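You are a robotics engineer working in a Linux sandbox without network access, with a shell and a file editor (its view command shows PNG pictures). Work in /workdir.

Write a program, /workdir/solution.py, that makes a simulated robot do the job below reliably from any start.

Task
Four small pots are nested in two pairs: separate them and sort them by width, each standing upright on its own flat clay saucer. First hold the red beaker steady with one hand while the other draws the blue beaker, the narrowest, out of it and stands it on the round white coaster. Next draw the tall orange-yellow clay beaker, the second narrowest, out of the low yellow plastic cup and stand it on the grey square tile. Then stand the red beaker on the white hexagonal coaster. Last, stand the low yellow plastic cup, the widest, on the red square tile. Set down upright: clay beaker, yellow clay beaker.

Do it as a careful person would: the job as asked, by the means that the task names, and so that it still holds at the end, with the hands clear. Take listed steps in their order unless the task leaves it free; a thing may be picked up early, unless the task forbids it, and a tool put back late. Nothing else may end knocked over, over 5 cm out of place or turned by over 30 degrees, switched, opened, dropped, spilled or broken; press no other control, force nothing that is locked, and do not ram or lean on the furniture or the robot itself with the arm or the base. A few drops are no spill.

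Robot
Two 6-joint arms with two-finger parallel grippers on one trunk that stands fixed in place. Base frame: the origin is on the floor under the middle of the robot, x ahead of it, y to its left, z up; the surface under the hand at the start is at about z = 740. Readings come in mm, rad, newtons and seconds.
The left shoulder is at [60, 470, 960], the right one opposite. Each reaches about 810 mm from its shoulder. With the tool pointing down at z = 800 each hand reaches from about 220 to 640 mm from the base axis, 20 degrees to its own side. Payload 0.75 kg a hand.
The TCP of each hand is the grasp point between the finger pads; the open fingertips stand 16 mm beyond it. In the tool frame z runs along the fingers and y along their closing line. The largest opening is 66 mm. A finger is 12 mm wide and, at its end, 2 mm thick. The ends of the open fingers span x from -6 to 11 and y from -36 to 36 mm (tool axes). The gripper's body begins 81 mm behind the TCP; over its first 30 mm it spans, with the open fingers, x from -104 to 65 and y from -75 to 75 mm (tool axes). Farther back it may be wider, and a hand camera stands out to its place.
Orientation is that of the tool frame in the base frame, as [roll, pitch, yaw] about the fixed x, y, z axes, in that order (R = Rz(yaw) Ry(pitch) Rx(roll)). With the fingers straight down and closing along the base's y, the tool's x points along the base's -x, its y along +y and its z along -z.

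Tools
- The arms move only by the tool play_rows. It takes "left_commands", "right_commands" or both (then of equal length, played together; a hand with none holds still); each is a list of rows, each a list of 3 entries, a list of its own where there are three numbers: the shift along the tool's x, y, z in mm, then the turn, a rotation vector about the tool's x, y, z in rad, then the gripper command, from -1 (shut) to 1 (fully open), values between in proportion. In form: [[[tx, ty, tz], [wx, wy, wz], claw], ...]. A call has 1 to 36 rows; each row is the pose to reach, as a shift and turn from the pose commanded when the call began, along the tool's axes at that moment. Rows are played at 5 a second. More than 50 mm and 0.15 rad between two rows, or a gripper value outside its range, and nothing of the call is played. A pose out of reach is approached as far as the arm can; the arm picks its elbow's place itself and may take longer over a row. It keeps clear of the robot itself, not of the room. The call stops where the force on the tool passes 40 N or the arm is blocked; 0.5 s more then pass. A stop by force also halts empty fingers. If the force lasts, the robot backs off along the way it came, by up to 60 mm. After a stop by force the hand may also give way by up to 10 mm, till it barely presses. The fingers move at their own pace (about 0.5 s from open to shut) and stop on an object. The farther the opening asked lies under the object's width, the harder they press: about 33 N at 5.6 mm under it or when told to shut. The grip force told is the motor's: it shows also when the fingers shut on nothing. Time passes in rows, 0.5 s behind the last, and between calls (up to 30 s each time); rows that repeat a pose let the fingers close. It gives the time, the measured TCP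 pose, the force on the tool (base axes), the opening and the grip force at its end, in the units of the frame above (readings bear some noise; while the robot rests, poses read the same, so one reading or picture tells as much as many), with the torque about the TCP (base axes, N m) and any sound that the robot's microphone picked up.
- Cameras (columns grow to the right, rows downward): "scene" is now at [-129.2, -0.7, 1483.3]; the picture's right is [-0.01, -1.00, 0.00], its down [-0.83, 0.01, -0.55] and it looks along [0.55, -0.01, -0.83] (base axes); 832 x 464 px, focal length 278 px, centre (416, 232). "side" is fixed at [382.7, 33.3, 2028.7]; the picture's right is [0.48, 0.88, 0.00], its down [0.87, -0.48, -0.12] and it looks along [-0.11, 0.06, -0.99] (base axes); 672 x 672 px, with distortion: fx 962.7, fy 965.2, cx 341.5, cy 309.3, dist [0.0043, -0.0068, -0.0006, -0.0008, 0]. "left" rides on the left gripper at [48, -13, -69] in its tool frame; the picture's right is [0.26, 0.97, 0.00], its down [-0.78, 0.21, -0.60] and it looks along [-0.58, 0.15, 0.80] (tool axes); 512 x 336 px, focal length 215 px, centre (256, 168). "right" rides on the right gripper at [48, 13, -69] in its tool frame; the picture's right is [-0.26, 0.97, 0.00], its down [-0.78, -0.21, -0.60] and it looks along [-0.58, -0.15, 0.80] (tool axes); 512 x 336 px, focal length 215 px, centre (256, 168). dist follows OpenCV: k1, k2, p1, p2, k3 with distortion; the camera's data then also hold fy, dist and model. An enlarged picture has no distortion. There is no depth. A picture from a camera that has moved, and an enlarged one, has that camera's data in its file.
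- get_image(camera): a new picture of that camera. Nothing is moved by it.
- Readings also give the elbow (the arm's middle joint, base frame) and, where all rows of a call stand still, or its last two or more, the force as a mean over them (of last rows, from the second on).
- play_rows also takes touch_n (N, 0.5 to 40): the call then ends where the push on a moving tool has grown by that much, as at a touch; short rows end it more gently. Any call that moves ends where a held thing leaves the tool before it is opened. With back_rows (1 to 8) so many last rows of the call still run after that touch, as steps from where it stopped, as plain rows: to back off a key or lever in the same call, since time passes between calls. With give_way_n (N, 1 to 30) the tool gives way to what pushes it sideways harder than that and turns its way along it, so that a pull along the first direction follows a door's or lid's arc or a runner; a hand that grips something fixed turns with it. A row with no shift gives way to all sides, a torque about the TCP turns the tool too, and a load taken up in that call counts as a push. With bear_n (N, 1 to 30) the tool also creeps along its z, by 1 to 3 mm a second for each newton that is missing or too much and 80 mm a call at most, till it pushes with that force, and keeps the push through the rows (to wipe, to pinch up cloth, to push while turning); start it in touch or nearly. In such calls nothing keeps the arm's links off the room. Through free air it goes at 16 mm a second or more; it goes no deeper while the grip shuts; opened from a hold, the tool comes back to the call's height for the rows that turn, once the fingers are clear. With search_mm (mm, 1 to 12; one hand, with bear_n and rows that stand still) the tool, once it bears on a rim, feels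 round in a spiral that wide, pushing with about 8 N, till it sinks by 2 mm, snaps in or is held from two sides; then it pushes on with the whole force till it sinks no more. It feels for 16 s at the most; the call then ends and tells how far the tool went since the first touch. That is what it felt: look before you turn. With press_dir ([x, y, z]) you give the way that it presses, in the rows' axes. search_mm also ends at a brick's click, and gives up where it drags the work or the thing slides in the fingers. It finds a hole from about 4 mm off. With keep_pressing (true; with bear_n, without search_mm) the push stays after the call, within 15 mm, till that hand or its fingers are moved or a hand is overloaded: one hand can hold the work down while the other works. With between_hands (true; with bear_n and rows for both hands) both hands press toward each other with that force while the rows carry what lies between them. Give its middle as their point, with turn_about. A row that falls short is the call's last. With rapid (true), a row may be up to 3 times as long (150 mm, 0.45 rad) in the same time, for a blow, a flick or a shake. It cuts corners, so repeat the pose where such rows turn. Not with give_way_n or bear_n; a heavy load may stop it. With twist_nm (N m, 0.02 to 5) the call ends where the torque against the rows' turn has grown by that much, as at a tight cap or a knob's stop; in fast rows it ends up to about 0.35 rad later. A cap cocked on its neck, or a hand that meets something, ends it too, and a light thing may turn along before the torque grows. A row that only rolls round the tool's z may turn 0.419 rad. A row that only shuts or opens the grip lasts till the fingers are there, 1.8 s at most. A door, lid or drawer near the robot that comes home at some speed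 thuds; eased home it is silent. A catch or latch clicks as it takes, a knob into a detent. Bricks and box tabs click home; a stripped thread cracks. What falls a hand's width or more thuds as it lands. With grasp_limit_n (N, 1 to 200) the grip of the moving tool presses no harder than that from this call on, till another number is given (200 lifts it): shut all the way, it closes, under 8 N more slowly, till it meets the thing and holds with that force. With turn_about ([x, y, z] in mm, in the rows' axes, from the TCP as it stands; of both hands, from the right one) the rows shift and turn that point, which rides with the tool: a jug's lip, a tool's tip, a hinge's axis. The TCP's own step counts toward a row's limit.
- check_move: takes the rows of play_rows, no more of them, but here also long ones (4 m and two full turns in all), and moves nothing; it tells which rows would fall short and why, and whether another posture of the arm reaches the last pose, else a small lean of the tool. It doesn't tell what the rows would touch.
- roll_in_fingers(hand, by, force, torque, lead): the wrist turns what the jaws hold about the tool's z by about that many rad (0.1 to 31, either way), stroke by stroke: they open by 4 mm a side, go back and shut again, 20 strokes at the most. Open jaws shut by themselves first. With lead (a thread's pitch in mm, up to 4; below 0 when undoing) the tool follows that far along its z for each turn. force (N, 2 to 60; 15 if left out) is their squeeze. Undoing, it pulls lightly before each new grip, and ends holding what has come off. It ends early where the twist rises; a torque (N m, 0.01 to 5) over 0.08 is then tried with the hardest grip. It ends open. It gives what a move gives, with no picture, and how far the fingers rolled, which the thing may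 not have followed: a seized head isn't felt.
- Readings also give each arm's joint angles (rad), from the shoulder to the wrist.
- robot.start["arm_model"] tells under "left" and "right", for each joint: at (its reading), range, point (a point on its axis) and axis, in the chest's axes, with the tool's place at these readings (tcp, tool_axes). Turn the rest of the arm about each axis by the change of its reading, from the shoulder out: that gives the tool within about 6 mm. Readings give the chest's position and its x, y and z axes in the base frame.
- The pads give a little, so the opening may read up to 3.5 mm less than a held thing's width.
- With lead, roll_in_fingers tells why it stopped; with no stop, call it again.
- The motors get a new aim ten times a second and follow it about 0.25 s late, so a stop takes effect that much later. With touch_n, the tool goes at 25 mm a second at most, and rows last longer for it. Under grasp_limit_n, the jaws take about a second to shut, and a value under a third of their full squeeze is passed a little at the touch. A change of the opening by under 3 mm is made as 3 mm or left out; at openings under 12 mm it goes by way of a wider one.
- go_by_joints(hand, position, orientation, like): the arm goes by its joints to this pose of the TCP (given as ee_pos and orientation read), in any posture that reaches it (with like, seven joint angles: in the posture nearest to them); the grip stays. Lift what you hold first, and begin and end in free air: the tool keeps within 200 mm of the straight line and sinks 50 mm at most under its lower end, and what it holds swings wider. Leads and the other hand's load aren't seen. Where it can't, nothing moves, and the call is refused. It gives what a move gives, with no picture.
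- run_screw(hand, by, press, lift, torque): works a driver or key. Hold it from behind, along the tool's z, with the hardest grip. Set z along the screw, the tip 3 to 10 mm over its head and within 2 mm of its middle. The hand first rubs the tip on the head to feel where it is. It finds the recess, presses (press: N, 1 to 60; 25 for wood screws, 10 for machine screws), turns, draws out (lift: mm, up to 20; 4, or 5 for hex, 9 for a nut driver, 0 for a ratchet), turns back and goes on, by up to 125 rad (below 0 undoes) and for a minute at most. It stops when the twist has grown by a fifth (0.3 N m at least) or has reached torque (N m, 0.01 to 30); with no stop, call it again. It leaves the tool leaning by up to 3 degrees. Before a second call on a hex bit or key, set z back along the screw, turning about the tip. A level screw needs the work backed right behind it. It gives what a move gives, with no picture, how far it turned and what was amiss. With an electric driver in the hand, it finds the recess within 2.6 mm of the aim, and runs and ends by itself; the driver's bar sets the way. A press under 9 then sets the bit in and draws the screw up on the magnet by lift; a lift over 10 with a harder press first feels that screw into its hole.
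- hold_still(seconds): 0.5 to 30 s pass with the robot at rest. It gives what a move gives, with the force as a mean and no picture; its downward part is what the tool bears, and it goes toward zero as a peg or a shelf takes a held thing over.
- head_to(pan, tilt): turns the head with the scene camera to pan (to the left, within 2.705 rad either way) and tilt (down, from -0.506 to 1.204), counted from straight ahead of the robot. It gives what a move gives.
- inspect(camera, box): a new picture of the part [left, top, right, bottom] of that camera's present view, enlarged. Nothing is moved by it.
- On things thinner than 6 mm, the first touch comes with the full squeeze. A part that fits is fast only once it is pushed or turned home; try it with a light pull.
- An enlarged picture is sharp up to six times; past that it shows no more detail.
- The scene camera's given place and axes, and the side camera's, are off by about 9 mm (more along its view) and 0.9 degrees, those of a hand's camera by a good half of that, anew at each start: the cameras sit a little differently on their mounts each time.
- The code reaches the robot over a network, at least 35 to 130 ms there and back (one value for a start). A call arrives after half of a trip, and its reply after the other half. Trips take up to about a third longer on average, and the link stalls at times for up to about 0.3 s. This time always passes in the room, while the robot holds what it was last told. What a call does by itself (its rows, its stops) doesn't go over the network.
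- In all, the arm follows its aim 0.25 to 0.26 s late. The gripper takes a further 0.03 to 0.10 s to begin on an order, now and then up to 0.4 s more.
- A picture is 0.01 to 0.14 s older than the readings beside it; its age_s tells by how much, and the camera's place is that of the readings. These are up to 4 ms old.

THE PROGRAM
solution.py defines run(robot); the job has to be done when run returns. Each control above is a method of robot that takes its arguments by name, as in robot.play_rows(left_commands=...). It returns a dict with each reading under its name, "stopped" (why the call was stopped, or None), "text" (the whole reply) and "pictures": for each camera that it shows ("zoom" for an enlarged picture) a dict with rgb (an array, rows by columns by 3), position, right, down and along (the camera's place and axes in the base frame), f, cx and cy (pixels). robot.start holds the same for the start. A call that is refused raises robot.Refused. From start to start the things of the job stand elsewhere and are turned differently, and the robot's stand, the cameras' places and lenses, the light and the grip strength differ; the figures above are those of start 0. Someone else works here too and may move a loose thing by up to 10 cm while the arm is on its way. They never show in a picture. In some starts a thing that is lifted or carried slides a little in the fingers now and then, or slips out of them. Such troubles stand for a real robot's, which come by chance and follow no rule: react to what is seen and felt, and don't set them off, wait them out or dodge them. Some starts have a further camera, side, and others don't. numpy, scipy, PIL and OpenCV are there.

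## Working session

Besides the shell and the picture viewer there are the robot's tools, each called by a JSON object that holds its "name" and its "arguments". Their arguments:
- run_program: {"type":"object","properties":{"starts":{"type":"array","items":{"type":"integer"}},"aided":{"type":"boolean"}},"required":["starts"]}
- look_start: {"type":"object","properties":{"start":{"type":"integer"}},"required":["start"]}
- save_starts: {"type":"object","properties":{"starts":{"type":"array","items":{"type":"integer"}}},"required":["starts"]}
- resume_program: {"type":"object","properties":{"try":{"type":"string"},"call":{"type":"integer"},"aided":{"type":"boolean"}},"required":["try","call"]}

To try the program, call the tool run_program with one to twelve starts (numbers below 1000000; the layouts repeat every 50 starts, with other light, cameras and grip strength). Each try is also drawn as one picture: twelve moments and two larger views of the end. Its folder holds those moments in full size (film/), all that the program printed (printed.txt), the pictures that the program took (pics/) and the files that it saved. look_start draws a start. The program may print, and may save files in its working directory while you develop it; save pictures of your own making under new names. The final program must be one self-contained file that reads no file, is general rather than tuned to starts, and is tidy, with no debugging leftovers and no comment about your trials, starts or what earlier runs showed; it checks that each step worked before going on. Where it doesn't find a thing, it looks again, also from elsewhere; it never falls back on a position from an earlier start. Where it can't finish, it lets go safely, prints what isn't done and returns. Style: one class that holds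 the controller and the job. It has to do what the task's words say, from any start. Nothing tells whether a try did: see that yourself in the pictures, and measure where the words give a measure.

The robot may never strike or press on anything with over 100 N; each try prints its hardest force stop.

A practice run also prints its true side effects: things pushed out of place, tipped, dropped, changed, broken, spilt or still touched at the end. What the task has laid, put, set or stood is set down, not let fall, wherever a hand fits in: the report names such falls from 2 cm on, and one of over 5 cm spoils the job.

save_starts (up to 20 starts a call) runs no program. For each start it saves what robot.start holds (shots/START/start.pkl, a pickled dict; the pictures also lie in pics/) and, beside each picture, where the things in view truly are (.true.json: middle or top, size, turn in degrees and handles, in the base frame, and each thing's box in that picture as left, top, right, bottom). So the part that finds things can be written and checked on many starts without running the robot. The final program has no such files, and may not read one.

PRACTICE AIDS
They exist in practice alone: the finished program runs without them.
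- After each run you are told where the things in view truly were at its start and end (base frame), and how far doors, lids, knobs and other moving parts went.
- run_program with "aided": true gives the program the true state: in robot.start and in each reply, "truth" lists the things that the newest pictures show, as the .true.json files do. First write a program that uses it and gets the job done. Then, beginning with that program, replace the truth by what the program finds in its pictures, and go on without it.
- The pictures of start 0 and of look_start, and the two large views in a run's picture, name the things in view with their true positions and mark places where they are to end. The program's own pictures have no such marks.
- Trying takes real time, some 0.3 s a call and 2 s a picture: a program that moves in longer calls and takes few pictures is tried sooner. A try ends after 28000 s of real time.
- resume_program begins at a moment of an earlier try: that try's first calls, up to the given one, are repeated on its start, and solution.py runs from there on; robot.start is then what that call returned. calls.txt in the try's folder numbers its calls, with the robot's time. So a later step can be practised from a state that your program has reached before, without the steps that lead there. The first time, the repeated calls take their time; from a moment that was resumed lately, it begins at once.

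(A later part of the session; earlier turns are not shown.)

```bash
cd /workdir && sed -n 1050,1380p sorter.py; python3 summ.py 027
```

```text
    def stance(self, hand, pose, grip, spared, lift=LIFT):
        """One way for a hand to be at a pot that has a given pose, with its cost; None where that can't be done."""
        standoff, entry, tool = pose @ approach(grip)
        if self.strain(hand, tool) == np.inf:
            return None
        above = raised(standoff)
        route = [above, blend(above, standoff, 0.5), standoff, blend(standoff, entry, 0.5), entry, tool,
                 shifted(tool, lift * UP)]
        way_in = self.between(hand, self.parking(hand), above, (0.4, 0.6, 0.8))
        balls = np.concatenate([body(step) for step in route])
        cost = (max(self.strain(hand, step) for step in route + way_in) + risk(self.gaps(balls, spared))
                + self.hiding(tool, pose[:3, 3]) + self.wariness(hand, tool))
        if cost == np.inf:
            return None
        roll = self.inverse(hand, tool)[3]
        return Record(hand=hand, pose=pose, grip=grip, tool=tool, roll=roll, balls=balls, cost=cost)

    def stances(self, hand, name, pose, tilt, spared, lift=LIFT):
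        """The ways for a hand to be at a pot, with the fingers leaning by `tilt` from the pot's axis."""
        pads = POTS[name].grips[int(self.nested(name))] * UP
        grips = [np.linalg.inv(pointing(pads, heading, tilt)) for heading in HEADINGS]
        stances = [self.stance(hand, pose, grip, spared, lift) for grip in grips]
        return [stance for stance in stances if stance]

    def occupied(self, name, goal, spared):
        """Whether another pot is in the way of one that is to have a given pose."""
        return any(distance_to_pot(pot, self.poses[pot], middle(name, goal)) < radius(name) + 4
                   for pot in self.resting() if pot in POTS and pot not in spared)

    def plan(self, name, goal):
        """The best way to bring a pot to a goal pose: stances for taking it, for leaving it and for the other hand.

        The other hand holds the red beaker while the blue one is drawn out of it. With no way, the cost is infinite.
        """
        def costs(stances, hold):
            return np.array([stance.cost + (clash(stance.balls, holder) if hold else 0) for stance in stances])

        def swing(take, leave):
            return 0.7 * np.sum(turn_between(take.tool, leave.tool) ** 2) + 3 * (abs(take.roll - leave.roll) > 2.5)

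        best, outer, carried = Record(cost=np.inf), POTS[name].outer, [name] + self.contents(name)
        group = carried + [outer] if self.nested(name) else carried
        if self.occupied(name, goal, carried):
            return best
        for hand, other in (SIDE, reversed(SIDE)):
            holds = [None]
            if name == "blue" and self.nested(name):
                holds = [hold for tilt in TILTS[-4:]
                         for hold in self.stances(other, outer, self.poses[outer], tilt, group, 0)]
            for tilt in TILTS if self.upright(name) else LYING_TILTS:
                takes = self.stances(hand, name, self.poses[name], tilt, group)
                leaves = self.stances(hand, name, goal, tilt, carried) if takes else []
                swings = np.array([[swing(take, leave) for leave in leaves] for take in takes])
                for hold in holds if leaves else []:
                    holder = hold and body(hold.tool, 2 * radius(outer))
                    total = (costs(takes, hold)[:, None] + costs(leaves, hold) + swings
                             + (hold.cost if hold else 0) + 4 * (abs(tilt) - EASY_TILT) ** 2)
                    i, j = np.unravel_index(total.argmin(), total.shape)
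                    if total[i, j] < best.cost:
                        best = Record(cost=total[i, j], name=name, take=takes[i], leave=leaves[j], hold=hold)
        return best

    def goal(self, name):
        return make_pose(self.poses[POTS[name].saucer][:3, 3] + SAUCER_HEIGHT * UP)

    def free_spots(self, near):
        """Places on the bare bench with room for a pot and the fingers, the closest to a point first."""
        bare = morph(self.bench.wood, cv2.MORPH_CLOSE, 15)
        bare = cv2.distanceTransform(bare.astype(np.uint8), cv2.DIST_L2, 3) > 36
        spots = on_level(self.bench, pixel_grid(bare.shape)[::10, ::10][bare[::10, ::10]], BENCH)
        things = np.array([self.poses[name][:3, 3] for name in self.resting()])
        room = np.linalg.norm(spots[:, None, :2] - things[:, :2], axis=2).min(1)
        spots, chosen = spots[(room > 85) & (spots[:, 0] < things[:, 0].max())], []
        for spot in spots[np.argsort(np.linalg.norm(spots - near, axis=1))]:
            if all(np.linalg.norm(spot - other) > 50 for other in chosen):
                chosen.append(spot)
        return chosen[:6]

    def detour(self, name, limit):
        """A plan that brings a pot, or one that is in its way, to a free place so that it can be sorted afterwards.

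        Both steps have to cost less than a limit. A pot that lies may also be laid down again, across the bench.
        """
        before, spots = dict(self.poses), self.free_spots(MIDDLE)
        for mover in sorted(POTS, key=lambda pot: apart(before[pot], before[name])):
            goals = [make_pose(spot) for spot in spots if mover == name or self.upright(mover)]
            if mover == name and not self.upright(name):
                goals += [make_pose(spot + [0, -side * height(name) / 2, radius(name)],
                                    leaning(side * np.pi / 2, np.pi / 2)) for spot in spots for side in (-1, 1)]
            for goal in goals:
                plan = self.plan(mover, goal)
                if plan.cost < limit:
                    self.poses.update({pot: shifted(goal, UP * POTS[mover].floor) for pot in self.contents(mover)})
                    self.poses[mover] = goal
                    afterwards = self.plan(name, self.goal(name))
                    self.poses.update(before)
                    if afterwards.cost < limit:
                        return plan
        return None

    def best_stance(self, hand, goals):
        """The best stance for leaving the load at the first of some goal poses that allows one."""
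        arm, other = self.arms[hand], self.other_gripper(hand)
        for goal in goals:
            if not self.occupied(arm.load, goal, []):
                stances = [self.stance(hand, goal @ make_pose(0, about_z(angle)), arm.grip, []) for angle in HEADINGS]
                costs = [stance.cost + clash(stance.balls, other) if stance else np.inf for stance in stances]
                if min(costs) < np.inf:
                    return stances[np.argmin(costs)]
        raise Trouble(f"there is no room to put the {POTS[arm.load].label} down")

    def other_gripper(self, hand):
        other = next(other for other in SIDE if other != hand)
        return body(self.tool(other), self.readings[other + "_width"])

    # ------------------------------------------------------------ the job

    def watch(self, view):
        """Make sure that a view shows no bare wood where a pot should be."""
        for name in POTS.keys() & self.resting():
            pose = self.poses[name]
            result = self.fit_resting(name, pose, [view], 5.0)
            if result.shown > 0.5 and result.support < 0.25 and self.filled(name, pose, view, view.wood) > 0.1:
                self.lose(name)

    def lose(self, name):
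        del self.poses[name]
        raise Trouble(f"the {THINGS[name].label} is no longer where it was")

    def confirm(self, hand, name):
        """Look at a pot again and correct its pose."""
        views = self.look(hand, name)
        for pot in [POTS[name].outer, name] if self.nested(name) else [name]:
            if not self.track(pot, views):
                self.lose(pot)
        self.watch(views[1])

    def grasp(self, name, stance):
        """Bring the open fingers round a pot, looking again at every stage, and shut them."""
        def target(stage):
            return spun(self.poses[name], stance.pose) @ stage

        hand, stages = stance.hand, approach(stance.grip)
        self.travel(hand, raised(target(stages[0])))
        self.confirm(hand, name)
        for stage in stages:
            self.move(hand, target(stage), speed=60)
            self.settle(hand, target(stage))
            self.confirm(hand, name)
            self.settle(hand, target(stage))
        self.set_fingers(hand, 0)
        self.check_grip(hand, name)

    def holds(self, hand, name):
        return abs(self.readings[hand + "_width"] - 2 * radius(name) + 1.5) < 6

    def check_grip(self, hand, name):
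        if not self.holds(hand, name):
            raise Trouble(f"the {POTS[name].label} is not in the fingers")

    def measure_load(self, hand, views):
        """Find how a pot sits in the fingers, where it may have slid down or swung round."""
        arm, tool = self.arms[hand], self.tool(hand)
        self.check_grip(hand, arm.load)
        results, pads = [], place(tool, PAD)
        for drop, swing in product((0, 12, 22), (0, -0.25, 0.25, -0.5, 0.5)):
            pose = make_pose(pads - drop * UP, turn(swing * tool[:3, 1])) @ shifted(tool @ arm.grip, -pads)
            results.append(self.fit(arm.load, pose, views, [4, 4, 5, 0.08, 0.08, 0.08]))
            if results[0].support > 0.75:
                break
        best = max(results, key=lambda result: result.support * min(result.shown, 0.5) + 0.05 * (result is results[0]))
        if best.support > 0.55:
            self.adopt(arm.load, best, views)
            arm.grip = np.linalg.inv(self.tool(hand)) @ best.pose

    def lift(self, hand, name):
        """Raise a grasped pot, out of the one round it if there is one."""
        arm, outer = self.arms[hand], POTS[name].outer if self.nested(name) else None
        rise = height(outer) - POTS[outer].floor + 20 if outer else SAUCER_HEIGHT + CARRY_HEIGHT
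        inner = self.contents(name)
        self.lifted.add(name)
        arm.load, arm.grip, arm.rescues = name, np.linalg.inv(self.tool(hand)) @ self.poses[name], 0
        self.measure_load(hand, self.look(hand, name))
        for pot in inner:
            del self.poses[pot]
        self.move(hand, shifted(self.tool(hand), rise * UP), speed=40)
        views = self.look(hand, name)
        self.measure_load(hand, views)
        self.watch(views[1])

    def placing(self, hand, goal, gap, like):
        """The tool pose, closest to a given one, at which the load is a gap above a goal pose."""
        grip = self.arms[hand].grip
        return shifted(spun(goal, like @ grip), gap * UP) @ np.linalg.inv(grip)

    def is_clear(self, hand, tool):
        """Whether a hand and its load, even if that slides a little, have room at a tool pose."""
        arm = self.arms[hand]
        slide = 0.75 * max(height(arm.load) - place(np.linalg.inv(arm.grip), PAD)[2], 0)
        shell = place(tool @ arm.grip, np.vstack([surface(arm.load)[::4] - drop * UP for drop in (0, slide)]))
        balls = np.r_[body(tool), np.c_[shell, np.zeros(len(shell))]]
        return min(self.gaps(balls, []).min(), ball_gaps(balls, self.other_gripper(hand)).min()) > 11

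    def way_out(self, hand, tool):
        """The first corner, if any, on the load's way to a tool pose.

        A pot that fell on the rim of the one it was drawn from would tip and roll, so it leaves away from the edge.
        """
        name, start = self.arms[hand].load, self.tool(hand)
        outer = POTS[name].outer
        if outer not in self.poses or apart(self.poses[name], self.poses[outer]) > 15:
            return []
        ahead, aside = tool[:2, 3] - start[:2, 3]
        bearing, distance = np.arctan2(aside, ahead), radius(name) + radius(outer) + 12
        angles = sorted(np.radians(np.arange(-60, 61, 10)), key=lambda a: 3 * max(abs(a), 0.35) + abs(a - bearing))
        corners = [shifted(start, distance * about_z(angle)[:, 0]) for angle in angles]
        return [corner for corner in corners if self.strain(hand, corner) < 6 and self.is_clear(hand, corner)][:1]

    def carry(self, hand, tool):
        """Bring the load to a tool pose, no higher than is needed to clear the other pots and the other hand."""
        def lowest(step):
            poses = [shifted(step, UP * (level - step[2, 3])) for level in np.arange(low, TRAVEL_HEIGHT + 20, 4)]
            return next((pose for pose in poses if self.is_clear(hand, pose)), poses[-1])[2, 3]

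        start = self.tool(hand)
        corners, low = [start, *self.way_out(hand, tool), tool], min(start[2, 3], tool[2, 3])
        steps = [start] + [step for pair in zip(corners, corners[1:]) for step in self.route(hand, *pair, 80)]
        needs = np.array([max(lowest(step), step[2, 3] * (step is start)) for step in steps])
        index = np.arange(len(steps))
        levels = (needs - 10 * np.maximum(np.abs(index[:, None] - index) - 1, 0)).max(1)
        self.move(hand, *[shifted(step, UP * (level - step[2, 3])) for step, level in zip(steps, levels)], tool)

    def set_down(self, stance):
        """Carry the load to a stance and lower it in stages, over the middle of its saucer if it goes there."""
        hand, name, goal = stance.hand, self.arms[stance.hand].load, stance.pose
        saucer = POTS[name].saucer
        on_saucer = saucer in self.poses and apart(goal, self.poses[saucer]) < 10
        self.carry(hand, self.placing(hand, goal, CARRY_HEIGHT, stance.tool))
        for gap in (9, 4, -2):
            views = self.look(hand, name)
            self.measure_load(hand, views)
            if on_saucer and not self.track(saucer, views):
                self.move(hand, self.placing(hand, goal, CARRY_HEIGHT, self.tool(hand)), speed=40)
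                self.lose(saucer)
            goal = self.goal(name) if on_saucer else goal
            tool = self.placing(hand, goal, gap, self.tool(hand))
            self.move(hand, tool, speed=30)
            if gap > 0:
                self.settle(hand, tool)
        self.check_grip(hand, name)
        self.poses[name] = goal
        self.lifted.discard(name)
        self.let_go(hand)

    def let_go(self, hand):
        """Open the fingers and raise them clear of the pot."""
        if self.arms[hand].opening < OPEN:
            self.set_fingers(hand, OPEN)
        self.arms[hand].load = None
        if self.tool(hand)[2, 3] < BENCH + 90:
            self.move(hand, shifted(self.tool(hand), 45 * UP), speed=60)

    def advance(self, name):
        """Bring a pot to its saucer or, where that can't be done safely yet, make it possible."""
        plan = self.plan(name, self.goal(name))
        if plan.cost > RISKY:
            plan = self.detour(name, 0.75 * plan.cost) or plan
        if plan.cost == np.inf:
            raise Trouble(f"the {POTS[name].label} or its saucer is out of reach")
        if plan.hold:
            self.grasp(POTS[plan.name].outer, plan.hold)
            self.move(plan.hold.hand, shifted(self.tool(plan.hold.hand), -4 * UP))
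        self.grasp(plan.name, plan.take)
        self.lift(plan.take.hand, plan.name)
        self.set_down(plan.leave)

    def rescue(self, hand):
        """Set a load down after a trouble: on its saucer if it is its turn and that shows, else on a free place."""
        name = self.arms[hand].load
        self.arms[hand].rescues += 1
        self.bench = self.bench_view()
        self.search(self.bench)
        goals = [make_pose(spot) for spot in self.free_spots(self.tool(hand)[:3, 3])]
        if name == self.unsorted()[0] and POTS[name].saucer in self.poses:
            goals.insert(0, self.goal(name))
        self.set_down(self.best_stance(hand, goals))

    def clear_hands(self, giving_up=False):
        """Get both hands empty and out of the way. As a last resort, a load is lowered where it is."""
        for hand in sorted(SIDE, key=lambda hand: -self.tool(hand)[2, 3]):
            arm, tool = self.arms[hand], self.tool(hand)
            if arm.load and not self.holds(hand, arm.load):
                self.poses.pop(arm.load, None)
            elif arm.load and arm.rescues < 2 and not giving_up:
                self.rescue(hand)
            elif arm.load:
                with suppress(Trouble):
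                    bottom = place(tool @ arm.grip, surface(arm.load))[:, 2].min()
                    self.move(hand, shifted(tool, UP * (BENCH + 3 - bottom)), speed=30)
            self.let_go(hand)
            self.park(hand)

    def work(self):
        """Sort the pots in their order, with a fresh look at the whole bench after each step and each trouble."""
        for _ in range(ROUNDS):
            try:
                self.clear_hands()
                if not self.calibrated:
                    self.calibrate()
                self.survey()
                if not self.unsorted():
                    return
                name = self.unsorted()[0]
                if len(self.setbacks) > 1 or self.poses[name][2, 2] < STRAIGHT:
                    self.examine(name)
                self.advance(name)
                self.setbacks.clear()
            except (Trouble, self.robot.Refused) as trouble:
                print(trouble)
                self.setbacks.append({hand: self.tool(hand) for hand in SIDE})
                if len(self.setbacks) == PATIENCE:
                    break
        with suppress(Trouble, self.robot.Refused):
            self.clear_hands(giving_up=True)
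        for name in self.unsorted():
            print(f"Not done: the {POTS[name].label} is not on the {SAUCERS[POTS[name].saucer].label}.")


def run(robot):
    PotSorter(robot).work()
027_start1027 226 off 2 1 2 3 nomatch 5 sup [0.72 0.73] settle6 0
027_start1121 241 off 1 1 3 4 nomatch 6 sup [0.76 0.81] settle6 0
      181:yellow moved [ -8. -90.   0.]
      [186 279s] PRINT the yellow plastic cup is no longer where it was
027_start1122 243 off 4 1 2 3 nomatch 10 sup [0.76 0.77] settle6 2
027_start1200 244 off 0 1 1 2 nomatch 6 sup [0.76 0.77] settle6 3
027_start1203 234 off 6 1 2 1 nomatch 10 sup [0.65 0.72] settle6 0
027_start1207 232 off 1 3 1 1 nomatch 4 sup [0.82 0.86] settle6 1
027_start1211 231 off 0 1 2 2 nomatch 2 sup [0.81 0.89] settle6 0
027_start1214 230 off 1 1 2 2 nomatch 3 sup [0.75 0.79] settle6 0
027_start1218 229 off 1 1 0 4 nomatch 3 sup [0.74 0.8 ] settle6 2
027_start1223 257 off 2 3 1 3 nomatch 4 sup [0.78 0.79] settle6 3
027_start1229 239 off 1 1 2 1 nomatch 8 sup [0.77 0.78] settle6 1
027_start1233 243 off 2 2 0 1 nomatch 5 sup [0.81 0.82] settle6 2
```

{"name": "run_program", "arguments": {"starts": [2001,2002,2004,2005,2006,2008,2009,2010,2012,2013,2015,2016], "aided": true}}

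```text
start 2001: the program ran to its end; ended at 459 s after 323 calls; force stops 0; side effects: none; picture: runs/028_start2001/film.png
truly, at the start (base frame, mm): red clay beaker middle [369.0, 190.0, 767.0], turned -90.0 degrees; blue clay beaker middle [370.0, 190.0, 781.0], turned -90.0 degrees; round clay coaster middle [519.0, 280.0, 743.0], turned -113.0 degrees; yellow clay beaker middle [370.0, -10.0, 775.0], turned -90.0 degrees; damp clay tile middle [450.0, -170.0, 743.0], turned -152.0 degrees; hexagonal clay coaster middle [412.0, 82.0, 743.0], turned -76.0 degrees; yellow slip cup middle [370.0, -10.0, 756.0], turned -90.0 degrees; red clay ornament middle [516.0, 30.0, 743.0], turned 48.0 degrees; dry clay vase middle [605.0, 30.0, 780.0], turned -90.0 degrees; lump of soft clay middle [620.0, -215.0, 766.0]; canvas board middle [645.0, -220.0, 746.0], turned -90.0 degrees; ware board middle [645.0, 105.0, 744.0], turned -90.0 degrees; unpainted clay star middle [698.0, 24.0, 752.0], turned -90.0 degrees; clay roller middle [705.0, -220.0, 765.0], turned -90.0 degrees; damp clay bowl middle [692.0, 100.0, 762.0], turned -90.0 degrees
truly, at the end (base frame, mm): red clay beaker middle [412.0, 82.0, 773.0], turned -100.0 degrees; blue clay beaker middle [520.0, 278.0, 782.0], turned -35.0 degrees; round clay coaster middle [519.0, 280.0, 743.0], turned -113.0 degrees; yellow clay beaker middle [449.0, -168.0, 778.0], turned -113.0 degrees; damp clay tile middle [450.0, -170.0, 743.0], turned -152.0 degrees; hexagonal clay coaster middle [412.0, 82.0, 743.0], turned -76.0 degrees; yellow slip cup middle [517.0, 32.0, 763.0], turned -130.0 degrees; red clay ornament middle [516.0, 30.0, 743.0], turned 48.0 degrees; kitchen scale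 tare button middle [584.0, 485.0, 759.0], slid to -0.0 (shut 0.0, open 2.0); wheel speed dial middle [645.0, 330.0, 794.0], turned to 0.0 degrees (shut 0.0, open 120.0); sanding sponge middle [643.0, -577.0, 753.0]; lump of soft clay middle [620.0, -215.0, 766.0]; kitchen scale middle [670.0, 540.0, 749.0], turned -90.0 degrees; canvas board middle [645.0, -220.0, 746.0], turned -90.0 degrees
truly, parts that move: kitchen scale tare button slides from 0 (shut) to 2 (open) mm: -0 at the start, -0 to -0 on the way, -0 at the end; wheel speed dial turns from 0 (shut) to 120 (open) degrees: 0 at the start, 0 to 0 on the way, 0 at the end; wheel head turns from 0 (shut) to 180 (open) degrees: 0 at the start, 0 to 0 on the way, 0 at the end; top drawer slides from 0 (shut) to 304 (open) mm: 0 at the start, 0 to 0 on the way, 0 at the end
topped: stopped in row 5 (left hand): the held thing left the tool; the commanded pose is now the measured one

start 2002: the program ran to its end; ended at 342 s after 249 calls; force stops 0; side effects: none; picture: runs/028_start2002/film.png
truly, at the start (base frame, mm): red clay beaker middle [369.0, 90.0, 767.0], turned -90.0 degrees; blue clay beaker middle [370.0, 90.0, 781.0], turned -90.0 degrees; round clay coaster middle [447.0, 228.0, 743.0], turned 39.0 degrees; yellow clay beaker middle [370.0, -110.0, 775.0], turned -90.0 degrees; damp clay tile middle [380.0, -214.0, 743.0], turned 159.0 degrees; hexagonal clay coaster middle [455.0, 36.0, 743.0], turned 69.0 degrees; yellow slip cup middle [370.0, -110.0, 756.0], turned -90.0 degrees; red clay ornament middle [506.0, -105.0, 743.0], turned -171.0 degrees; dry clay vase middle [605.0, -70.0, 780.0], turned -90.0 degrees; wheel speed dial middle [645.0, 230.0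, 794.0], turned to 0.0 degrees (shut 0.0, open 120.0); lump of soft clay middle [620.0, -315.0, 766.0]; ware board middle [645.0, 5.0, 744.0], turned -90.0 degrees
truly, at the end (base frame, mm): red clay beaker middle [454.0, 37.0, 773.0], turned -101.0 degrees; blue clay beaker middle [446.0, 227.0, 782.0], turned -101.0 degrees; round clay coaster middle [447.0, 228.0, 743.0], turned 39.0 degrees; yellow clay beaker middle [378.0, -214.0, 778.0], turned -100.0 degrees; damp clay tile middle [380.0, -214.0, 743.0], turned 159.0 degrees; hexagonal clay coaster middle [455.0, 36.0, 743.0], turned 69.0 degrees; yellow slip cup middle [509.0, -105.0, 763.0], turned -59.0 degrees; red clay ornament middle [506.0, -105.0, 743.0], turned -171.0 degrees; kitchen scale tare button middle [584.0, 385.0, 759.0], slid to -0.0 (shut 0.0, open 2.0); lump of soft clay middle [620.0, -315.0, 766.0]; kitchen scale middle [670.0, 440.0, 749.0], turned -90.0 degrees; canvas board middle [645.0, -320.0, 746.0], turned -90.0 degrees; wheel speed dial middle [645.0, 230.0, 794.0], turned to 0.0 degrees (shut 0.0, open 120.0)
truly, parts that move: wheel speed dial turns from 0 (shut) to 120 (open) degrees: 0 at the start, 0 to 0 on the way, 0 at the end; kitchen scale tare button slides from 0 (shut) to 2 (open) mm: -0 at the start, -0 to -0 on the way, -0 at the end; wheel head turns from 0 (shut) to 180 (open) degrees: 0 at the start, 0 to 0 on the way, 0 at the end; top drawer slides from 0 (shut) to 304 (open) mm: 0 at the start, 0 to 0 on the way, 0 at the end

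start 2004: the program ran to its end; ended at 350 s after 255 calls; force stops 0; side effects: none; picture: runs/028_start2004/film.png
truly, at the start (base frame, mm): red clay beaker middle [269.0, 140.0, 767.0], turned -90.0 degrees; blue clay beaker middle [270.0, 140.0, 781.0], turned -90.0 degrees; round clay coaster middle [421.0, 276.0, 743.0], turned 11.0 degrees; yellow clay beaker middle [270.0, -60.0, 775.0], turned -90.0 degrees; damp clay tile middle [369.0, -212.0, 743.0], turned -172.0 degrees; hexagonal clay coaster middle [398.0, 96.0, 743.0], turned -82.0 degrees; yellow slip cup middle [270.0, -60.0, 756.0], turned -90.0 degrees; red clay ornament middle [345.0, -27.0, 743.0], turned 94.0 degrees; wheel speed dial middle [545.0, 280.0, 794.0], turned to 0.0 degrees (shut 0.0, open 120.0); wheel head middle [650.0, 280.0, 838.0], turned to 0.0 degrees (shut 0.0, open 180.0); kitchen scale tare button middle [484.0, 435.0, 759.0], slid to -0.0 (shut 0.0, open 2.0); mini pottery wheel middle [620.0, 280.0, 787.0], turned -90.0 degrees; damp clay cup middle [590.0, 135.0, 774.0], turned -90.0 degrees; ware board middle [545.0, 55.0, 744.0], turned -90.0 degrees; kitchen scale middle [570.0, 490.0, 749.0], turned -90.0 degrees; damp clay bowl middle [592.0, 50.0, 762.0], turned -90.0 degrees
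truly, at the end (base frame, mm): red clay beaker middle [398.0, 97.0, 773.0], turned -50.0 degrees; blue clay beaker middle [420.0, 276.0, 782.0], turned -70.0 degrees; round clay coaster middle [421.0, 276.0, 743.0], turned 11.0 degrees; yellow clay beaker middle [368.0, -212.0, 778.0], turned -111.0 degrees; damp clay tile middle [369.0, -212.0, 743.0], turned -172.0 degrees; hexagonal clay coaster middle [398.0, 96.0, 743.0], turned -82.0 degrees; yellow slip cup middle [346.0, -28.0, 763.0], turned -109.0 degrees; red clay ornament middle [345.0, -27.0, 743.0], turned 94.0 degrees; kitchen scale tare button middle [484.0, 435.0, 759.0], slid to -0.0 (shut 0.0, open 2.0); wheel speed dial middle [545.0, 280.0, 794.0], turned to 0.0 degrees (shut 0.0, open 120.0); lump of soft clay middle [520.0, -265.0, 766.0]; kitchen scale middle [570.0, 490.0, 749.0], turned -90.0 degrees; canvas board middle [545.0, -270.0, 746.0], turned -90.0 degrees; sanding sponge middle [543.0, -627.0, 753.0]; wheel head middle [650.0, 280.0, 838.0], turned to 0.0 degrees (shut 0.0, open 180.0); clay roller middle [605.0, -270.0, 765.0], turned -90.0 degrees
truly, parts that move: wheel speed dial turns from 0 (shut) to 120 (open) degrees: 0 at the start, 0 to 0 on the way, 0 at the end; wheel head turns from 0 (shut) to 180 (open) degrees: 0 at the start, 0 to 0 on the way, 0 at the end; kitchen scale tare button slides from 0 (shut) to 2 (open) mm: -0 at the start, -0 to -0 on the way, -0 at the end; top drawer slides from 0 (shut) to 304 (open) mm: 0 at the start, 0 to 0 on the way, 0 at the end

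start 2005: the program ran to its end; ended at 336 s after 238 calls; force stops 0; side effects: none; picture: runs/028_start2005/film.png
truly, at the start (base frame, mm): red clay beaker middle [319.0, 190.0, 767.0], turned -90.0 degrees; blue clay beaker middle [320.0, 189.0, 781.0], turned -90.0 degrees; round clay coaster middle [444.0, 300.0, 743.0], turned 90.0 degrees; yellow clay beaker middle [320.0, -10.0, 775.0], turned -90.0 degrees; damp clay tile middle [278.0, -112.0, 743.0], turned -52.0 degrees; hexagonal clay coaster middle [434.0, 141.0, 743.0], turned -164.0 degrees; yellow slip cup middle [320.0, -10.0, 756.0], turned -90.0 degrees; red clay ornament middle [333.0, 90.0, 743.0], turned -139.0 degrees; dry clay vase middle [555.0, 30.0, 780.0], turned -90.0 degrees; wheel speed dial middle [595.0, 330.0, 794.0], turned to 0.0 degrees (shut 0.0, open 120.0); ware board middle [595.0, 105.0, 744.0], turned -90.0 degrees; lump of soft clay middle [570.0, -216.0, 766.0]; kitchen scale tare button middle [534.0, 485.0, 759.0], slid to -0.0 (shut 0.0, open 2.0); unpainted clay star middle [648.0, 24.0, 752.0], turned -90.0 degrees; damp clay bowl middle [642.0, 100.0, 762.0], turned -90.0 degrees; wheel head middle [700.0, 330.0, 838.0], turned to 0.0 degrees (shut 0.0, open 180.0)
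truly, at the end (base frame, mm): red clay beaker middle [434.0, 141.0, 773.0], turned -99.0 degrees; blue clay beaker middle [444.0, 300.0, 782.0], turned -71.0 degrees; round clay coaster middle [444.0, 300.0, 743.0], turned 90.0 degrees; yellow clay beaker middle [278.0, -109.0, 778.0], turned -100.0 degrees; damp clay tile middle [278.0, -112.0, 743.0], turned -52.0 degrees; hexagonal clay coaster middle [434.0, 141.0, 743.0], turned -164.0 degrees; yellow slip cup middle [333.0, 89.0, 763.0], turned -79.0 degrees; red clay ornament middle [333.0, 90.0, 743.0], turned -139.0 degrees; kitchen scale tare button middle [534.0, 485.0, 759.0], slid to -0.0 (shut 0.0, open 2.0); wheel speed dial middle [595.0, 330.0, 794.0], turned to 0.0 degrees (shut 0.0, open 120.0); sanding sponge middle [592.0, -578.0, 753.0]; lump of soft clay middle [570.0, -216.0, 766.0]; kitchen scale middle [620.0, 540.0, 749.0], turned -90.0 degrees; wheel head middle [700.0, 330.0, 838.0], turned to 0.0 degrees (shut 0.0, open 180.0); mini pottery wheel middle [670.0, 330.0, 787.0], turned -90.0 degrees; canvas board middle [595.0, -220.0, 746.0], turned -90.0 degrees
truly, parts that move: wheel speed dial turns from 0 (shut) to 120 (open) degrees: 0 at the start, 0 to 0 on the way, 0 at the end; kitchen scale tare button slides from 0 (shut) to 2 (open) mm: -0 at the start, -0 to -0 on the way, -0 at the end; wheel head turns from 0 (shut) to 180 (open) degrees: 0 at the start, 0 to 0 on the way, 0 at the end; top drawer slides from 0 (shut) to 304 (open) mm: 0 at the start, 0 to 0 on the way, 0 at the end

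start 2006: the program ran to its end; ended at 328 s after 239 calls; force stops 0; side effects: none; picture: runs/028_start2006/film.png
truly, at the start (base frame, mm): red clay beaker middle [369.0, 190.0, 767.0], turned -90.0 degrees; blue clay beaker middle [370.0, 190.0, 781.0], turned -90.0 degrees; round clay coaster middle [402.0, 291.0, 743.0], turned -76.0 degrees; yellow clay beaker middle [370.0, -10.0, 775.0], turned -90.0 degrees; damp clay tile middle [353.0, -94.0, 743.0], turned -86.0 degrees; hexagonal clay coaster middle [517.0, 160.0, 743.0], turned -90.0 degrees; yellow slip cup middle [370.0, -10.0, 756.0], turned -90.0 degrees; red clay ornament middle [387.0, 109.0, 743.0], turned -98.0 degrees; dry clay vase middle [605.0, 30.0, 780.0], turned -90.0 degrees; lump of soft clay middle [620.0, -215.0, 766.0]; wheel speed dial middle [645.0, 330.0, 794.0], turned to 0.0 degrees (shut 0.0, open 120.0); kitchen scale tare button middle [584.0, 485.0, 759.0], slid to -0.0 (shut 0.0, open 2.0); canvas board middle [645.0, -220.0, 746.0], turned -90.0 degrees; ware board middle [645.0, 105.0, 744.0], turned -90.0 degrees; unpainted clay star middle [698.0, 24.0, 752.0], turned -90.0 degrees; damp clay cup middle [690.0, 185.0, 774.0], turned -90.0 degrees
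truly, at the end (base frame, mm): red clay beaker middle [516.0, 159.0, 773.0], turned -109.0 degrees; blue clay beaker middle [403.0, 289.0, 782.0], turned -73.0 degrees; round clay coaster middle [402.0, 291.0, 743.0], turned -76.0 degrees; yellow clay beaker middle [352.0, -94.0, 778.0], turned -104.0 degrees; damp clay tile middle [353.0, -94.0, 743.0], turned -86.0 degrees; hexagonal clay coaster middle [517.0, 160.0, 743.0], turned -90.0 degrees; yellow slip cup middle [389.0, 108.0, 763.0], turned -90.0 degrees; red clay ornament middle [387.0, 109.0, 743.0], turned -98.0 degrees; kitchen scale tare button middle [584.0, 485.0, 759.0], slid to -0.0 (shut 0.0, open 2.0); wheel speed dial middle [645.0, 330.0, 794.0], turned to 0.0 degrees (shut 0.0, open 120.0); sanding sponge middle [643.0, -577.0, 753.0]; lump of soft clay middle [620.0, -215.0, 766.0]; kitchen scale middle [670.0, 540.0, 749.0], turned -90.0 degrees; canvas board middle [645.0, -220.0, 746.0], turned -90.0 degrees
truly, parts that move: wheel speed dial turns from 0 (shut) to 120 (open) degrees: 0 at the start, 0 to 0 on the way, 0 at the end; kitchen scale tare button slides from 0 (shut) to 2 (open) mm: -0 at the start, -0 to -0 on the way, -0 at the end; wheel head turns from 0 (shut) to 180 (open) degrees: 0 at the start, 0 to 0 on the way, 0 at the end; top drawer slides from 0 (shut) to 304 (open) mm: 0 at the start, 0 to 0 on the way, 0 at the end

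start 2008: the program ran to its end; ended at 327 s after 236 calls; force stops 0; side effects: none; picture: runs/028_start2008/film.png
truly, at the start (base frame, mm): red clay beaker middle [369.0, 190.0, 767.0], turned -90.0 degrees; blue clay beaker middle [370.0, 190.0, 781.0], turned -90.0 degrees; round clay coaster middle [478.0, 382.0, 743.0], turned -108.0 degrees; yellow clay beaker middle [370.0, -10.0, 775.0], turned -90.0 degrees; damp clay tile middle [423.0, -192.0, 743.0], turned 69.0 degrees; hexagonal clay coaster middle [476.0, 284.0, 743.0], turned 172.0 degrees; yellow slip cup middle [370.0, -10.0, 756.0], turned -90.0 degrees; red clay ornament middle [431.0, 74.0, 743.0], turned 21.0 degrees; wheel speed dial middle [645.0, 330.0, 794.0], turned to 0.0 degrees (shut 0.0, open 120.0); kitchen scale tare button middle [584.0, 485.0, 759.0], slid to -0.0 (shut 0.0, open 2.0); dry clay vase middle [605.0, 30.0, 780.0], turned -90.0 degrees; wheel head middle [750.0, 330.0, 838.0], turned to 0.0 degrees (shut 0.0, open 180.0); mini pottery wheel middle [720.0, 330.0, 787.0], turned -90.0 degrees; damp clay cup middle [690.0, 185.0, 774.0], turned -90.0 degrees; kitchen scale middle [670.0, 540.0, 749.0], turned -90.0 degrees; lump of soft clay middle [620.0, -215.0, 766.0]
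truly, at the end (base frame, mm): red clay beaker middle [478.0, 283.0, 773.0], turned -77.0 degrees; blue clay beaker middle [479.0, 380.0, 782.0], turned -40.0 degrees; round clay coaster middle [478.0, 382.0, 743.0], turned -108.0 degrees; yellow clay beaker middle [421.0, -192.0, 778.0], turned -122.0 degrees; damp clay tile middle [423.0, -192.0, 743.0], turned 69.0 degrees; hexagonal clay coaster middle [476.0, 284.0, 743.0], turned 172.0 degrees; yellow slip cup middle [432.0, 72.0, 763.0], turned -80.0 degrees; red clay ornament middle [431.0, 74.0, 743.0], turned 21.0 degrees; kitchen scale tare button middle [584.0, 485.0, 759.0], slid to -0.0 (shut 0.0, open 2.0); wheel speed dial middle [645.0, 330.0, 794.0], turned to 0.0 degrees (shut 0.0, open 120.0); kitchen scale middle [670.0, 540.0, 749.0], turned -90.0 degrees; sanding sponge middle [643.0, -577.0, 753.0]; lump of soft clay middle [620.0, -215.0, 766.0]
truly, parts that move: wheel speed dial turns from 0 (shut) to 120 (open) degrees: 0 at the start, 0 to 0 on the way, 0 at the end; kitchen scale tare button slides from 0 (shut) to 2 (open) mm: -0 at the start, -0 to -0 on the way, -0 at the end; wheel head turns from 0 (shut) to 180 (open) degrees: 0 at the start, 0 to 0 on the way, 0 at the end; top drawer slides from 0 (shut) to 304 (open) mm: 0 at the start, 0 to 0 on the way, 0 at the end

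start 2009: the program ran to its end; ended at 311 s after 227 calls; force stops 0; side effects: none; picture: runs/028_start2009/film.png
truly, at the start (base frame, mm): red clay beaker middle [369.0, 140.0, 767.0], turned -90.0 degrees; blue clay beaker middle [370.0, 139.0, 781.0], turned -90.0 degrees; round clay coaster middle [551.0, 283.0, 743.0], turned -5.0 degrees; yellow clay beaker middle [370.0, -60.0, 775.0], turned -90.0 degrees; damp clay tile middle [383.0, -197.0, 743.0], turned -73.0 degrees; hexagonal clay coaster middle [449.0, 118.0, 743.0], turned -95.0 degrees; yellow slip cup middle [370.0, -60.0, 756.0], turned -90.0 degrees; red clay ornament middle [509.0, -117.0, 743.0], turned -84.0 degrees; dry clay vase middle [605.0, -20.0, 780.0], turned -90.0 degrees; lump of soft clay middle [620.0, -266.0, 766.0]; wheel speed dial middle [645.0, 280.0, 794.0], turned to 0.0 degrees (shut 0.0, open 120.0); canvas board middle [645.0, -270.0, 746.0], turned -90.0 degrees; damp clay cup middle [690.0, 135.0, 774.0], turned -90.0 degrees; ware board middle [645.0, 55.0, 744.0], turned -90.0 degrees; clay roller middle [705.0, -270.0, 765.0], turned -90.0 degrees; unpainted clay star middle [698.0, -26.0, 752.0], turned -90.0 degrees
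truly, at the end (base frame, mm): red clay beaker middle [450.0, 118.0, 773.0], turned -90.0 degrees; blue clay beaker middle [552.0, 282.0, 782.0], turned -49.0 degrees; round clay coaster middle [551.0, 283.0, 743.0], turned -5.0 degrees; yellow clay beaker middle [382.0, -196.0, 778.0], turned -100.0 degrees; damp clay tile middle [383.0, -197.0, 743.0], turned -73.0 degrees; hexagonal clay coaster middle [449.0, 118.0, 743.0], turned -95.0 degrees; yellow slip cup middle [512.0, -116.0, 763.0], turned -90.0 degrees; red clay ornament middle [509.0, -117.0, 743.0], turned -84.0 degrees; kitchen scale tare button middle [584.0, 435.0, 759.0], slid to -0.0 (shut 0.0, open 2.0); wheel speed dial middle [645.0, 280.0, 794.0], turned to 0.0 degrees (shut 0.0, open 120.0); lump of soft clay middle [620.0, -266.0, 766.0]; kitchen scale middle [670.0, 490.0, 749.0], turned -90.0 degrees; canvas board middle [645.0, -270.0, 746.0], turned -90.0 degrees; sanding sponge middle [642.0, -628.0, 753.0]
truly, parts that move: wheel speed dial turns from 0 (shut) to 120 (open) degrees: 0 at the start, 0 to 0 on the way, 0 at the end; kitchen scale tare button slides from 0 (shut) to 2 (open) mm: -0 at the start, -0 to -0 on the way, -0 at the end; wheel head turns from 0 (shut) to 180 (open) degrees: 0 at the start, 0 to 0 on the way, 0 at the end; top drawer slides from 0 (shut) to 304 (open) mm: 0 at the start, 0 to 0 on the way, 0 at the end

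start 2010: the program ran to its end; ended at 435 s after 307 calls; force stops 0; side effects: none; picture: runs/028_start2010/film.png
truly, at the start (base frame, mm): red clay beaker middle [319.0, 140.0, 767.0], turned -90.0 degrees; blue clay beaker middle [320.0, 139.0, 781.0], turned -90.0 degrees; round clay coaster middle [463.0, 229.0, 743.0], turned 59.0 degrees; yellow clay beaker middle [320.0, -60.0, 775.0], turned -90.0 degrees; damp clay tile middle [338.0, -203.0, 743.0], turned 27.0 degrees; hexagonal clay coaster middle [406.0, 90.0, 743.0], turned 68.0 degrees; yellow slip cup middle [320.0, -60.0, 756.0], turned -90.0 degrees; red clay ornament middle [428.0, -37.0, 743.0], turned -5.0 degrees; dry clay vase middle [555.0, -20.0, 780.0], turned -90.0 degrees; wheel speed dial middle [595.0, 280.0, 794.0], turned to 0.0 degrees (shut 0.0, open 120.0); lump of soft clay middle [570.0, -266.0, 766.0]; ware board middle [595.0, 55.0, 744.0], turned -90.0 degrees; damp clay cup middle [640.0, 135.0, 774.0], turned -90.0 degrees; canvas board middle [595.0, -270.0, 746.0], turned -90.0 degrees
truly, at the end (base frame, mm): red clay beaker middle [404.0, 90.0, 773.0], turned -65.0 degrees; blue clay beaker middle [462.0, 228.0, 782.0], turned -73.0 degrees; round clay coaster middle [463.0, 229.0, 743.0], turned 59.0 degrees; yellow clay beaker middle [337.0, -203.0, 778.0], turned -101.0 degrees; damp clay tile middle [338.0, -203.0, 743.0], turned 27.0 degrees; hexagonal clay coaster middle [406.0, 90.0, 743.0], turned 68.0 degrees; yellow slip cup middle [429.0, -35.0, 763.0], turned -99.0 degrees; red clay ornament middle [428.0, -37.0, 743.0], turned -5.0 degrees; kitchen scale tare button middle [534.0, 435.0, 759.0], slid to -0.0 (shut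 0.0, open 2.0); wheel speed dial middle [595.0, 280.0, 794.0], turned to 0.0 degrees (shut 0.0, open 120.0); lump of soft clay middle [570.0, -266.0, 766.0]; kitchen scale middle [620.0, 490.0, 749.0], turned -90.0 degrees; canvas board middle [595.0, -270.0, 746.0], turned -90.0 degrees; sanding sponge middle [592.0, -628.0, 753.0]; clay roller middle [655.0, -270.0, 765.0], turned -90.0 degrees; wheel head middle [700.0, 280.0, 838.0], turned to 0.0 degrees (shut 0.0, open 180.0)
truly, parts that move: wheel speed dial turns from 0 (shut) to 120 (open) degrees: 0 at the start, 0 to 0 on the way, 0 at the end; kitchen scale tare button slides from 0 (shut) to 2 (open) mm: -0 at the start, -0 to -0 on the way, -0 at the end; wheel head turns from 0 (shut) to 180 (open) degrees: 0 at the start, 0 to 0 on the way, 0 at the end; top drawer slides from 0 (shut) to 304 (open) mm: 0 at the start, 0 to 0 on the way, 0 at the end
topped: stopped in row 7 (left hand): the held thing left the tool; the commanded pose is now the measured one

start 2012: the program ran to its end; ended at 407 s after 295 calls; force stops 0; side effects: none; picture: runs/028_start2012/film.png
truly, at the start (base frame, mm): red clay beaker middle [319.0, 90.0, 767.0], turned -90.0 degrees; blue clay beaker middle [320.0, 89.0, 781.0], turned -90.0 degrees; round clay coaster middle [451.0, 239.0, 743.0], turned 135.0 degrees; yellow clay beaker middle [320.0, -110.0, 775.0], turned -90.0 degrees; damp clay tile middle [399.0, -225.0, 743.0], turned 30.0 degrees; hexagonal clay coaster middle [444.0, 35.0, 743.0], turned -83.0 degrees; yellow slip cup middle [320.0, -110.0, 756.0], turned -90.0 degrees; red clay ornament middle [326.0, 7.0, 743.0], turned -148.0 degrees; wheel speed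 dial middle [595.0, 230.0, 794.0], turned to 0.0 degrees (shut 0.0, open 120.0); dry clay vase middle [555.0, -70.0, 780.0], turned -90.0 degrees; damp clay cup middle [640.0, 85.0, 774.0], turned -90.0 degrees; ware board middle [595.0, 5.0, 744.0], turned -90.0 degrees; wheel head middle [700.0, 230.0, 838.0], turned to 0.0 degrees (shut 0.0, open 180.0); damp clay bowl middle [642.0, 0.0, 762.0], turned -90.0 degrees; mini pottery wheel middle [670.0, 230.0, 787.0], turned -90.0 degrees
truly, at the end (base frame, mm): red clay beaker middle [443.0, 36.0, 773.0], turned -101.0 degrees; blue clay beaker middle [450.0, 238.0, 782.0], turned -70.0 degrees; round clay coaster middle [451.0, 239.0, 743.0], turned 135.0 degrees; yellow clay beaker middle [397.0, -223.0, 778.0], turned -110.0 degrees; damp clay tile middle [399.0, -225.0, 743.0], turned 30.0 degrees; hexagonal clay coaster middle [444.0, 35.0, 743.0], turned -83.0 degrees; yellow slip cup middle [328.0, 4.0, 763.0], turned -90.0 degrees; red clay ornament middle [326.0, 7.0, 743.0], turned -148.0 degrees; kitchen scale tare button middle [534.0, 385.0, 759.0], slid to -0.0 (shut 0.0, open 2.0); lump of soft clay middle [570.0, -316.0, 766.0]; kitchen scale middle [620.0, 440.0, 749.0], turned -90.0 degrees; canvas board middle [595.0, -320.0, 746.0], turned -90.0 degrees; wheel speed dial middle [595.0, 230.0, 794.0], turned to 0.0 degrees (shut 0.0, open 120.0); clay roller middle [655.0, -320.0, 765.0], turned -90.0 degrees; sanding sponge middle [592.0, -678.0, 753.0]
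truly, parts that move: wheel speed dial turns from 0 (shut) to 120 (open) degrees: 0 at the start, 0 to 0 on the way, 0 at the end; wheel head turns from 0 (shut) to 180 (open) degrees: 0 at the start, 0 to 0 on the way, 0 at the end; kitchen scale tare button slides from 0 (shut) to 2 (open) mm: -0 at the start, -0 to -0 on the way, -0 at the end
topped: stopped in row 6 (left hand): the held thing left the tool; the commanded pose is now the measured one

start 2013: the program ran to its end; ended at 331 s after 240 calls; force stops 0; side effects: none; picture: runs/028_start2013/film.png
truly, at the start (base frame, mm): red clay beaker middle [369.0, 190.0, 767.0], turned -90.0 degrees; blue clay beaker middle [370.0, 190.0, 781.0], turned -90.0 degrees; round clay coaster middle [541.0, 376.0, 743.0], turned 84.0 degrees; yellow clay beaker middle [370.0, -10.0, 775.0], turned -90.0 degrees; damp clay tile middle [367.0, -164.0, 743.0], turned -69.0 degrees; hexagonal clay coaster middle [514.0, 137.0, 743.0], turned -94.0 degrees; yellow slip cup middle [370.0, -10.0, 756.0], turned -90.0 degrees; red clay ornament middle [462.0, 10.0, 743.0], turned -159.0 degrees; dry clay vase middle [605.0, 30.0, 780.0], turned -90.0 degrees; wheel speed dial middle [645.0, 330.0, 794.0], turned to 0.0 degrees (shut 0.0, open 120.0); lump of soft clay middle [620.0, -215.0, 766.0]; kitchen scale tare button middle [584.0, 485.0, 759.0], slid to -0.0 (shut 0.0, open 2.0); canvas board middle [645.0, -220.0, 746.0], turned -90.0 degrees; wheel head middle [750.0, 330.0, 838.0], turned to 0.0 degrees (shut 0.0, open 180.0); ware board middle [645.0, 105.0, 744.0], turned -90.0 degrees; damp clay cup middle [690.0, 185.0, 774.0], turned -90.0 degrees
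truly, at the end (base frame, mm): red clay beaker middle [513.0, 137.0, 773.0], turned -90.0 degrees; blue clay beaker middle [544.0, 377.0, 782.0], turned -40.0 degrees; round clay coaster middle [541.0, 376.0, 743.0], turned 84.0 degrees; yellow clay beaker middle [367.0, -163.0, 778.0], turned -109.0 degrees; damp clay tile middle [367.0, -164.0, 743.0], turned -69.0 degrees; hexagonal clay coaster middle [514.0, 137.0, 743.0], turned -94.0 degrees; yellow slip cup middle [462.0, 10.0, 763.0], turned -120.0 degrees; red clay ornament middle [462.0, 10.0, 743.0], turned -159.0 degrees; kitchen scale tare button middle [584.0, 485.0, 759.0], slid to -0.0 (shut 0.0, open 2.0); wheel speed dial middle [645.0, 330.0, 794.0], turned to 0.0 degrees (shut 0.0, open 120.0); sanding sponge middle [643.0, -577.0, 753.0]; lump of soft clay middle [620.0, -215.0, 766.0]; kitchen scale middle [670.0, 540.0, 749.0], turned -90.0 degrees
truly, parts that move: wheel speed dial turns from 0 (shut) to 120 (open) degrees: 0 at the start, 0 to 0 on the way, 0 at the end; kitchen scale tare button slides from 0 (shut) to 2 (open) mm: -0 at the start, -0 to -0 on the way, -0 at the end; wheel head turns from 0 (shut) to 180 (open) degrees: 0 at the start, 0 to 0 on the way, 0 at the end; top drawer slides from 0 (shut) to 304 (open) mm: 0 at the start, 0 to 0 on the way, 0 at the end

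start 2015: the program ran to its end; ended at 329 s after 238 calls; force stops 0; side effects: none; picture: runs/028_start2015/film.png
truly, at the start (base frame, mm): red clay beaker middle [369.0, 190.0, 767.0], turned -90.0 degrees; blue clay beaker middle [370.0, 189.0, 781.0], turned -90.0 degrees; round clay coaster middle [410.0, 342.0, 743.0], turned 157.0 degrees; yellow clay beaker middle [370.0, -10.0, 775.0], turned -90.0 degrees; damp clay tile middle [462.0, -158.0, 743.0], turned -104.0 degrees; hexagonal clay coaster middle [500.0, 139.0, 743.0], turned 141.0 degrees; yellow slip cup middle [370.0, -10.0, 756.0], turned -90.0 degrees; red clay ornament middle [515.0, -13.0, 743.0], turned -84.0 degrees; dry clay vase middle [605.0, 30.0, 780.0], turned -90.0 degrees; wheel speed dial middle [645.0, 330.0, 794.0], turned to 0.0 degrees (shut 0.0, open 120.0); lump of soft clay middle [620.0, -216.0, 766.0]; canvas board middle [645.0, -220.0, 746.0], turned -90.0 degrees; damp clay cup middle [690.0, 185.0, 774.0], turned -90.0 degrees; kitchen scale tare button middle [584.0, 485.0, 759.0], slid to -0.0 (shut 0.0, open 2.0); ware board middle [645.0, 105.0, 744.0], turned -90.0 degrees; wheel head middle [750.0, 330.0, 838.0], turned to 0.0 degrees (shut 0.0, open 180.0)
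truly, at the end (base frame, mm): red clay beaker middle [498.0, 139.0, 773.0], turned -92.0 degrees; blue clay beaker middle [408.0, 340.0, 782.0], turned -80.0 degrees; round clay coaster middle [410.0, 342.0, 743.0], turned 157.0 degrees; yellow clay beaker middle [462.0, -159.0, 778.0], turned -109.0 degrees; damp clay tile middle [462.0, -158.0, 743.0], turned -104.0 degrees; hexagonal clay coaster middle [500.0, 139.0, 743.0], turned 141.0 degrees; yellow slip cup middle [519.0, -12.0, 763.0], turned -100.0 degrees; red clay ornament middle [515.0, -13.0, 743.0], turned -84.0 degrees; kitchen scale tare button middle [584.0, 485.0, 759.0], slid to -0.0 (shut 0.0, open 2.0); wheel speed dial middle [645.0, 330.0, 794.0], turned to 0.0 degrees (shut 0.0, open 120.0); sanding sponge middle [642.0, -578.0, 753.0]; lump of soft clay middle [620.0, -216.0, 766.0]; kitchen scale middle [670.0, 540.0, 749.0], turned -90.0 degrees; canvas board middle [645.0, -220.0, 746.0], turned -90.0 degrees; wheel head middle [750.0, 330.0, 838.0], turned to 0.0 degrees (shut 0.0, open 180.0)
truly, parts that move: wheel speed dial turns from 0 (shut) to 120 (open) degrees: 0 at the start, 0 to 0 on the way, 0 at the end; kitchen scale tare button slides from 0 (shut) to 2 (open) mm: -0 at the start, -0 to -0 on the way, -0 at the end; wheel head turns from 0 (shut) to 180 (open) degrees: 0 at the start, 0 to 0 on the way, 0 at the end; top drawer slides from 0 (shut) to 304 (open) mm: 0 at the start, 0 to 0 on the way, 0 at the end

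start 2016: the program ran to its end; ended at 325 s after 236 calls; force stops 0; side effects: none; picture: runs/028_start2016/film.png
truly, at the start (base frame, mm): red clay beaker middle [369.0, 90.0, 767.0], turned -90.0 degrees; blue clay beaker middle [370.0, 89.0, 781.0], turned -90.0 degrees; round clay coaster middle [369.0, 255.0, 743.0], turned -58.0 degrees; yellow clay beaker middle [370.0, -110.0, 775.0], turned -90.0 degrees; damp clay tile middle [417.0, -218.0, 743.0], turned -18.0 degrees; hexagonal clay coaster middle [478.0, 56.0, 743.0], turned -18.0 degrees; yellow slip cup middle [370.0, -110.0, 756.0], turned -90.0 degrees; red clay ornament middle [488.0, -69.0, 743.0], turned -12.0 degrees; wheel speed dial middle [645.0, 230.0, 794.0], turned to 0.0 degrees (shut 0.0, open 120.0); kitchen scale tare button middle [584.0, 385.0, 759.0], slid to -0.0 (shut 0.0, open 2.0); damp clay cup middle [690.0, 85.0, 774.0], turned -90.0 degrees; wheel head middle [750.0, 230.0, 838.0], turned to 0.0 degrees (shut 0.0, open 180.0); dry clay vase middle [605.0, -70.0, 780.0], turned -90.0 degrees; mini pottery wheel middle [720.0, 230.0, 787.0], turned -90.0 degrees; ware board middle [645.0, 5.0, 744.0], turned -90.0 degrees
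truly, at the end (base frame, mm): red clay beaker middle [478.0, 56.0, 773.0], turned -59.0 degrees; blue clay beaker middle [368.0, 254.0, 782.0], turned -110.0 degrees; round clay coaster middle [369.0, 255.0, 743.0], turned -58.0 degrees; yellow clay beaker middle [416.0, -217.0, 778.0], turned -100.0 degrees; damp clay tile middle [417.0, -218.0, 743.0], turned -18.0 degrees; hexagonal clay coaster middle [478.0, 56.0, 743.0], turned -18.0 degrees; yellow slip cup middle [490.0, -67.0, 763.0], turned -69.0 degrees; red clay ornament middle [488.0, -69.0, 743.0], turned -12.0 degrees; kitchen scale tare button middle [584.0, 385.0, 759.0], slid to -0.0 (shut 0.0, open 2.0); lump of soft clay middle [620.0, -316.0, 766.0]; canvas board middle [645.0, -320.0, 746.0], turned -90.0 degrees; kitchen scale middle [670.0, 440.0, 749.0], turned -90.0 degrees; wheel speed dial middle [645.0, 230.0, 794.0], turned to 0.0 degrees (shut 0.0, open 120.0)
truly, parts that move: wheel speed dial turns from 0 (shut) to 120 (open) degrees: 0 at the start, 0 to 0 on the way, 0 at the end; kitchen scale tare button slides from 0 (shut) to 2 (open) mm: -0 at the start, -0 to -0 on the way, -0 at the end; wheel head turns from 0 (shut) to 180 (open) degrees: 0 at the start, 0 to 0 on the way, 0 at the end; top drawer slides from 0 (shut) to 304 (open) mm: 0 at the start, 0 to 0 on the way, 0 at the end
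```

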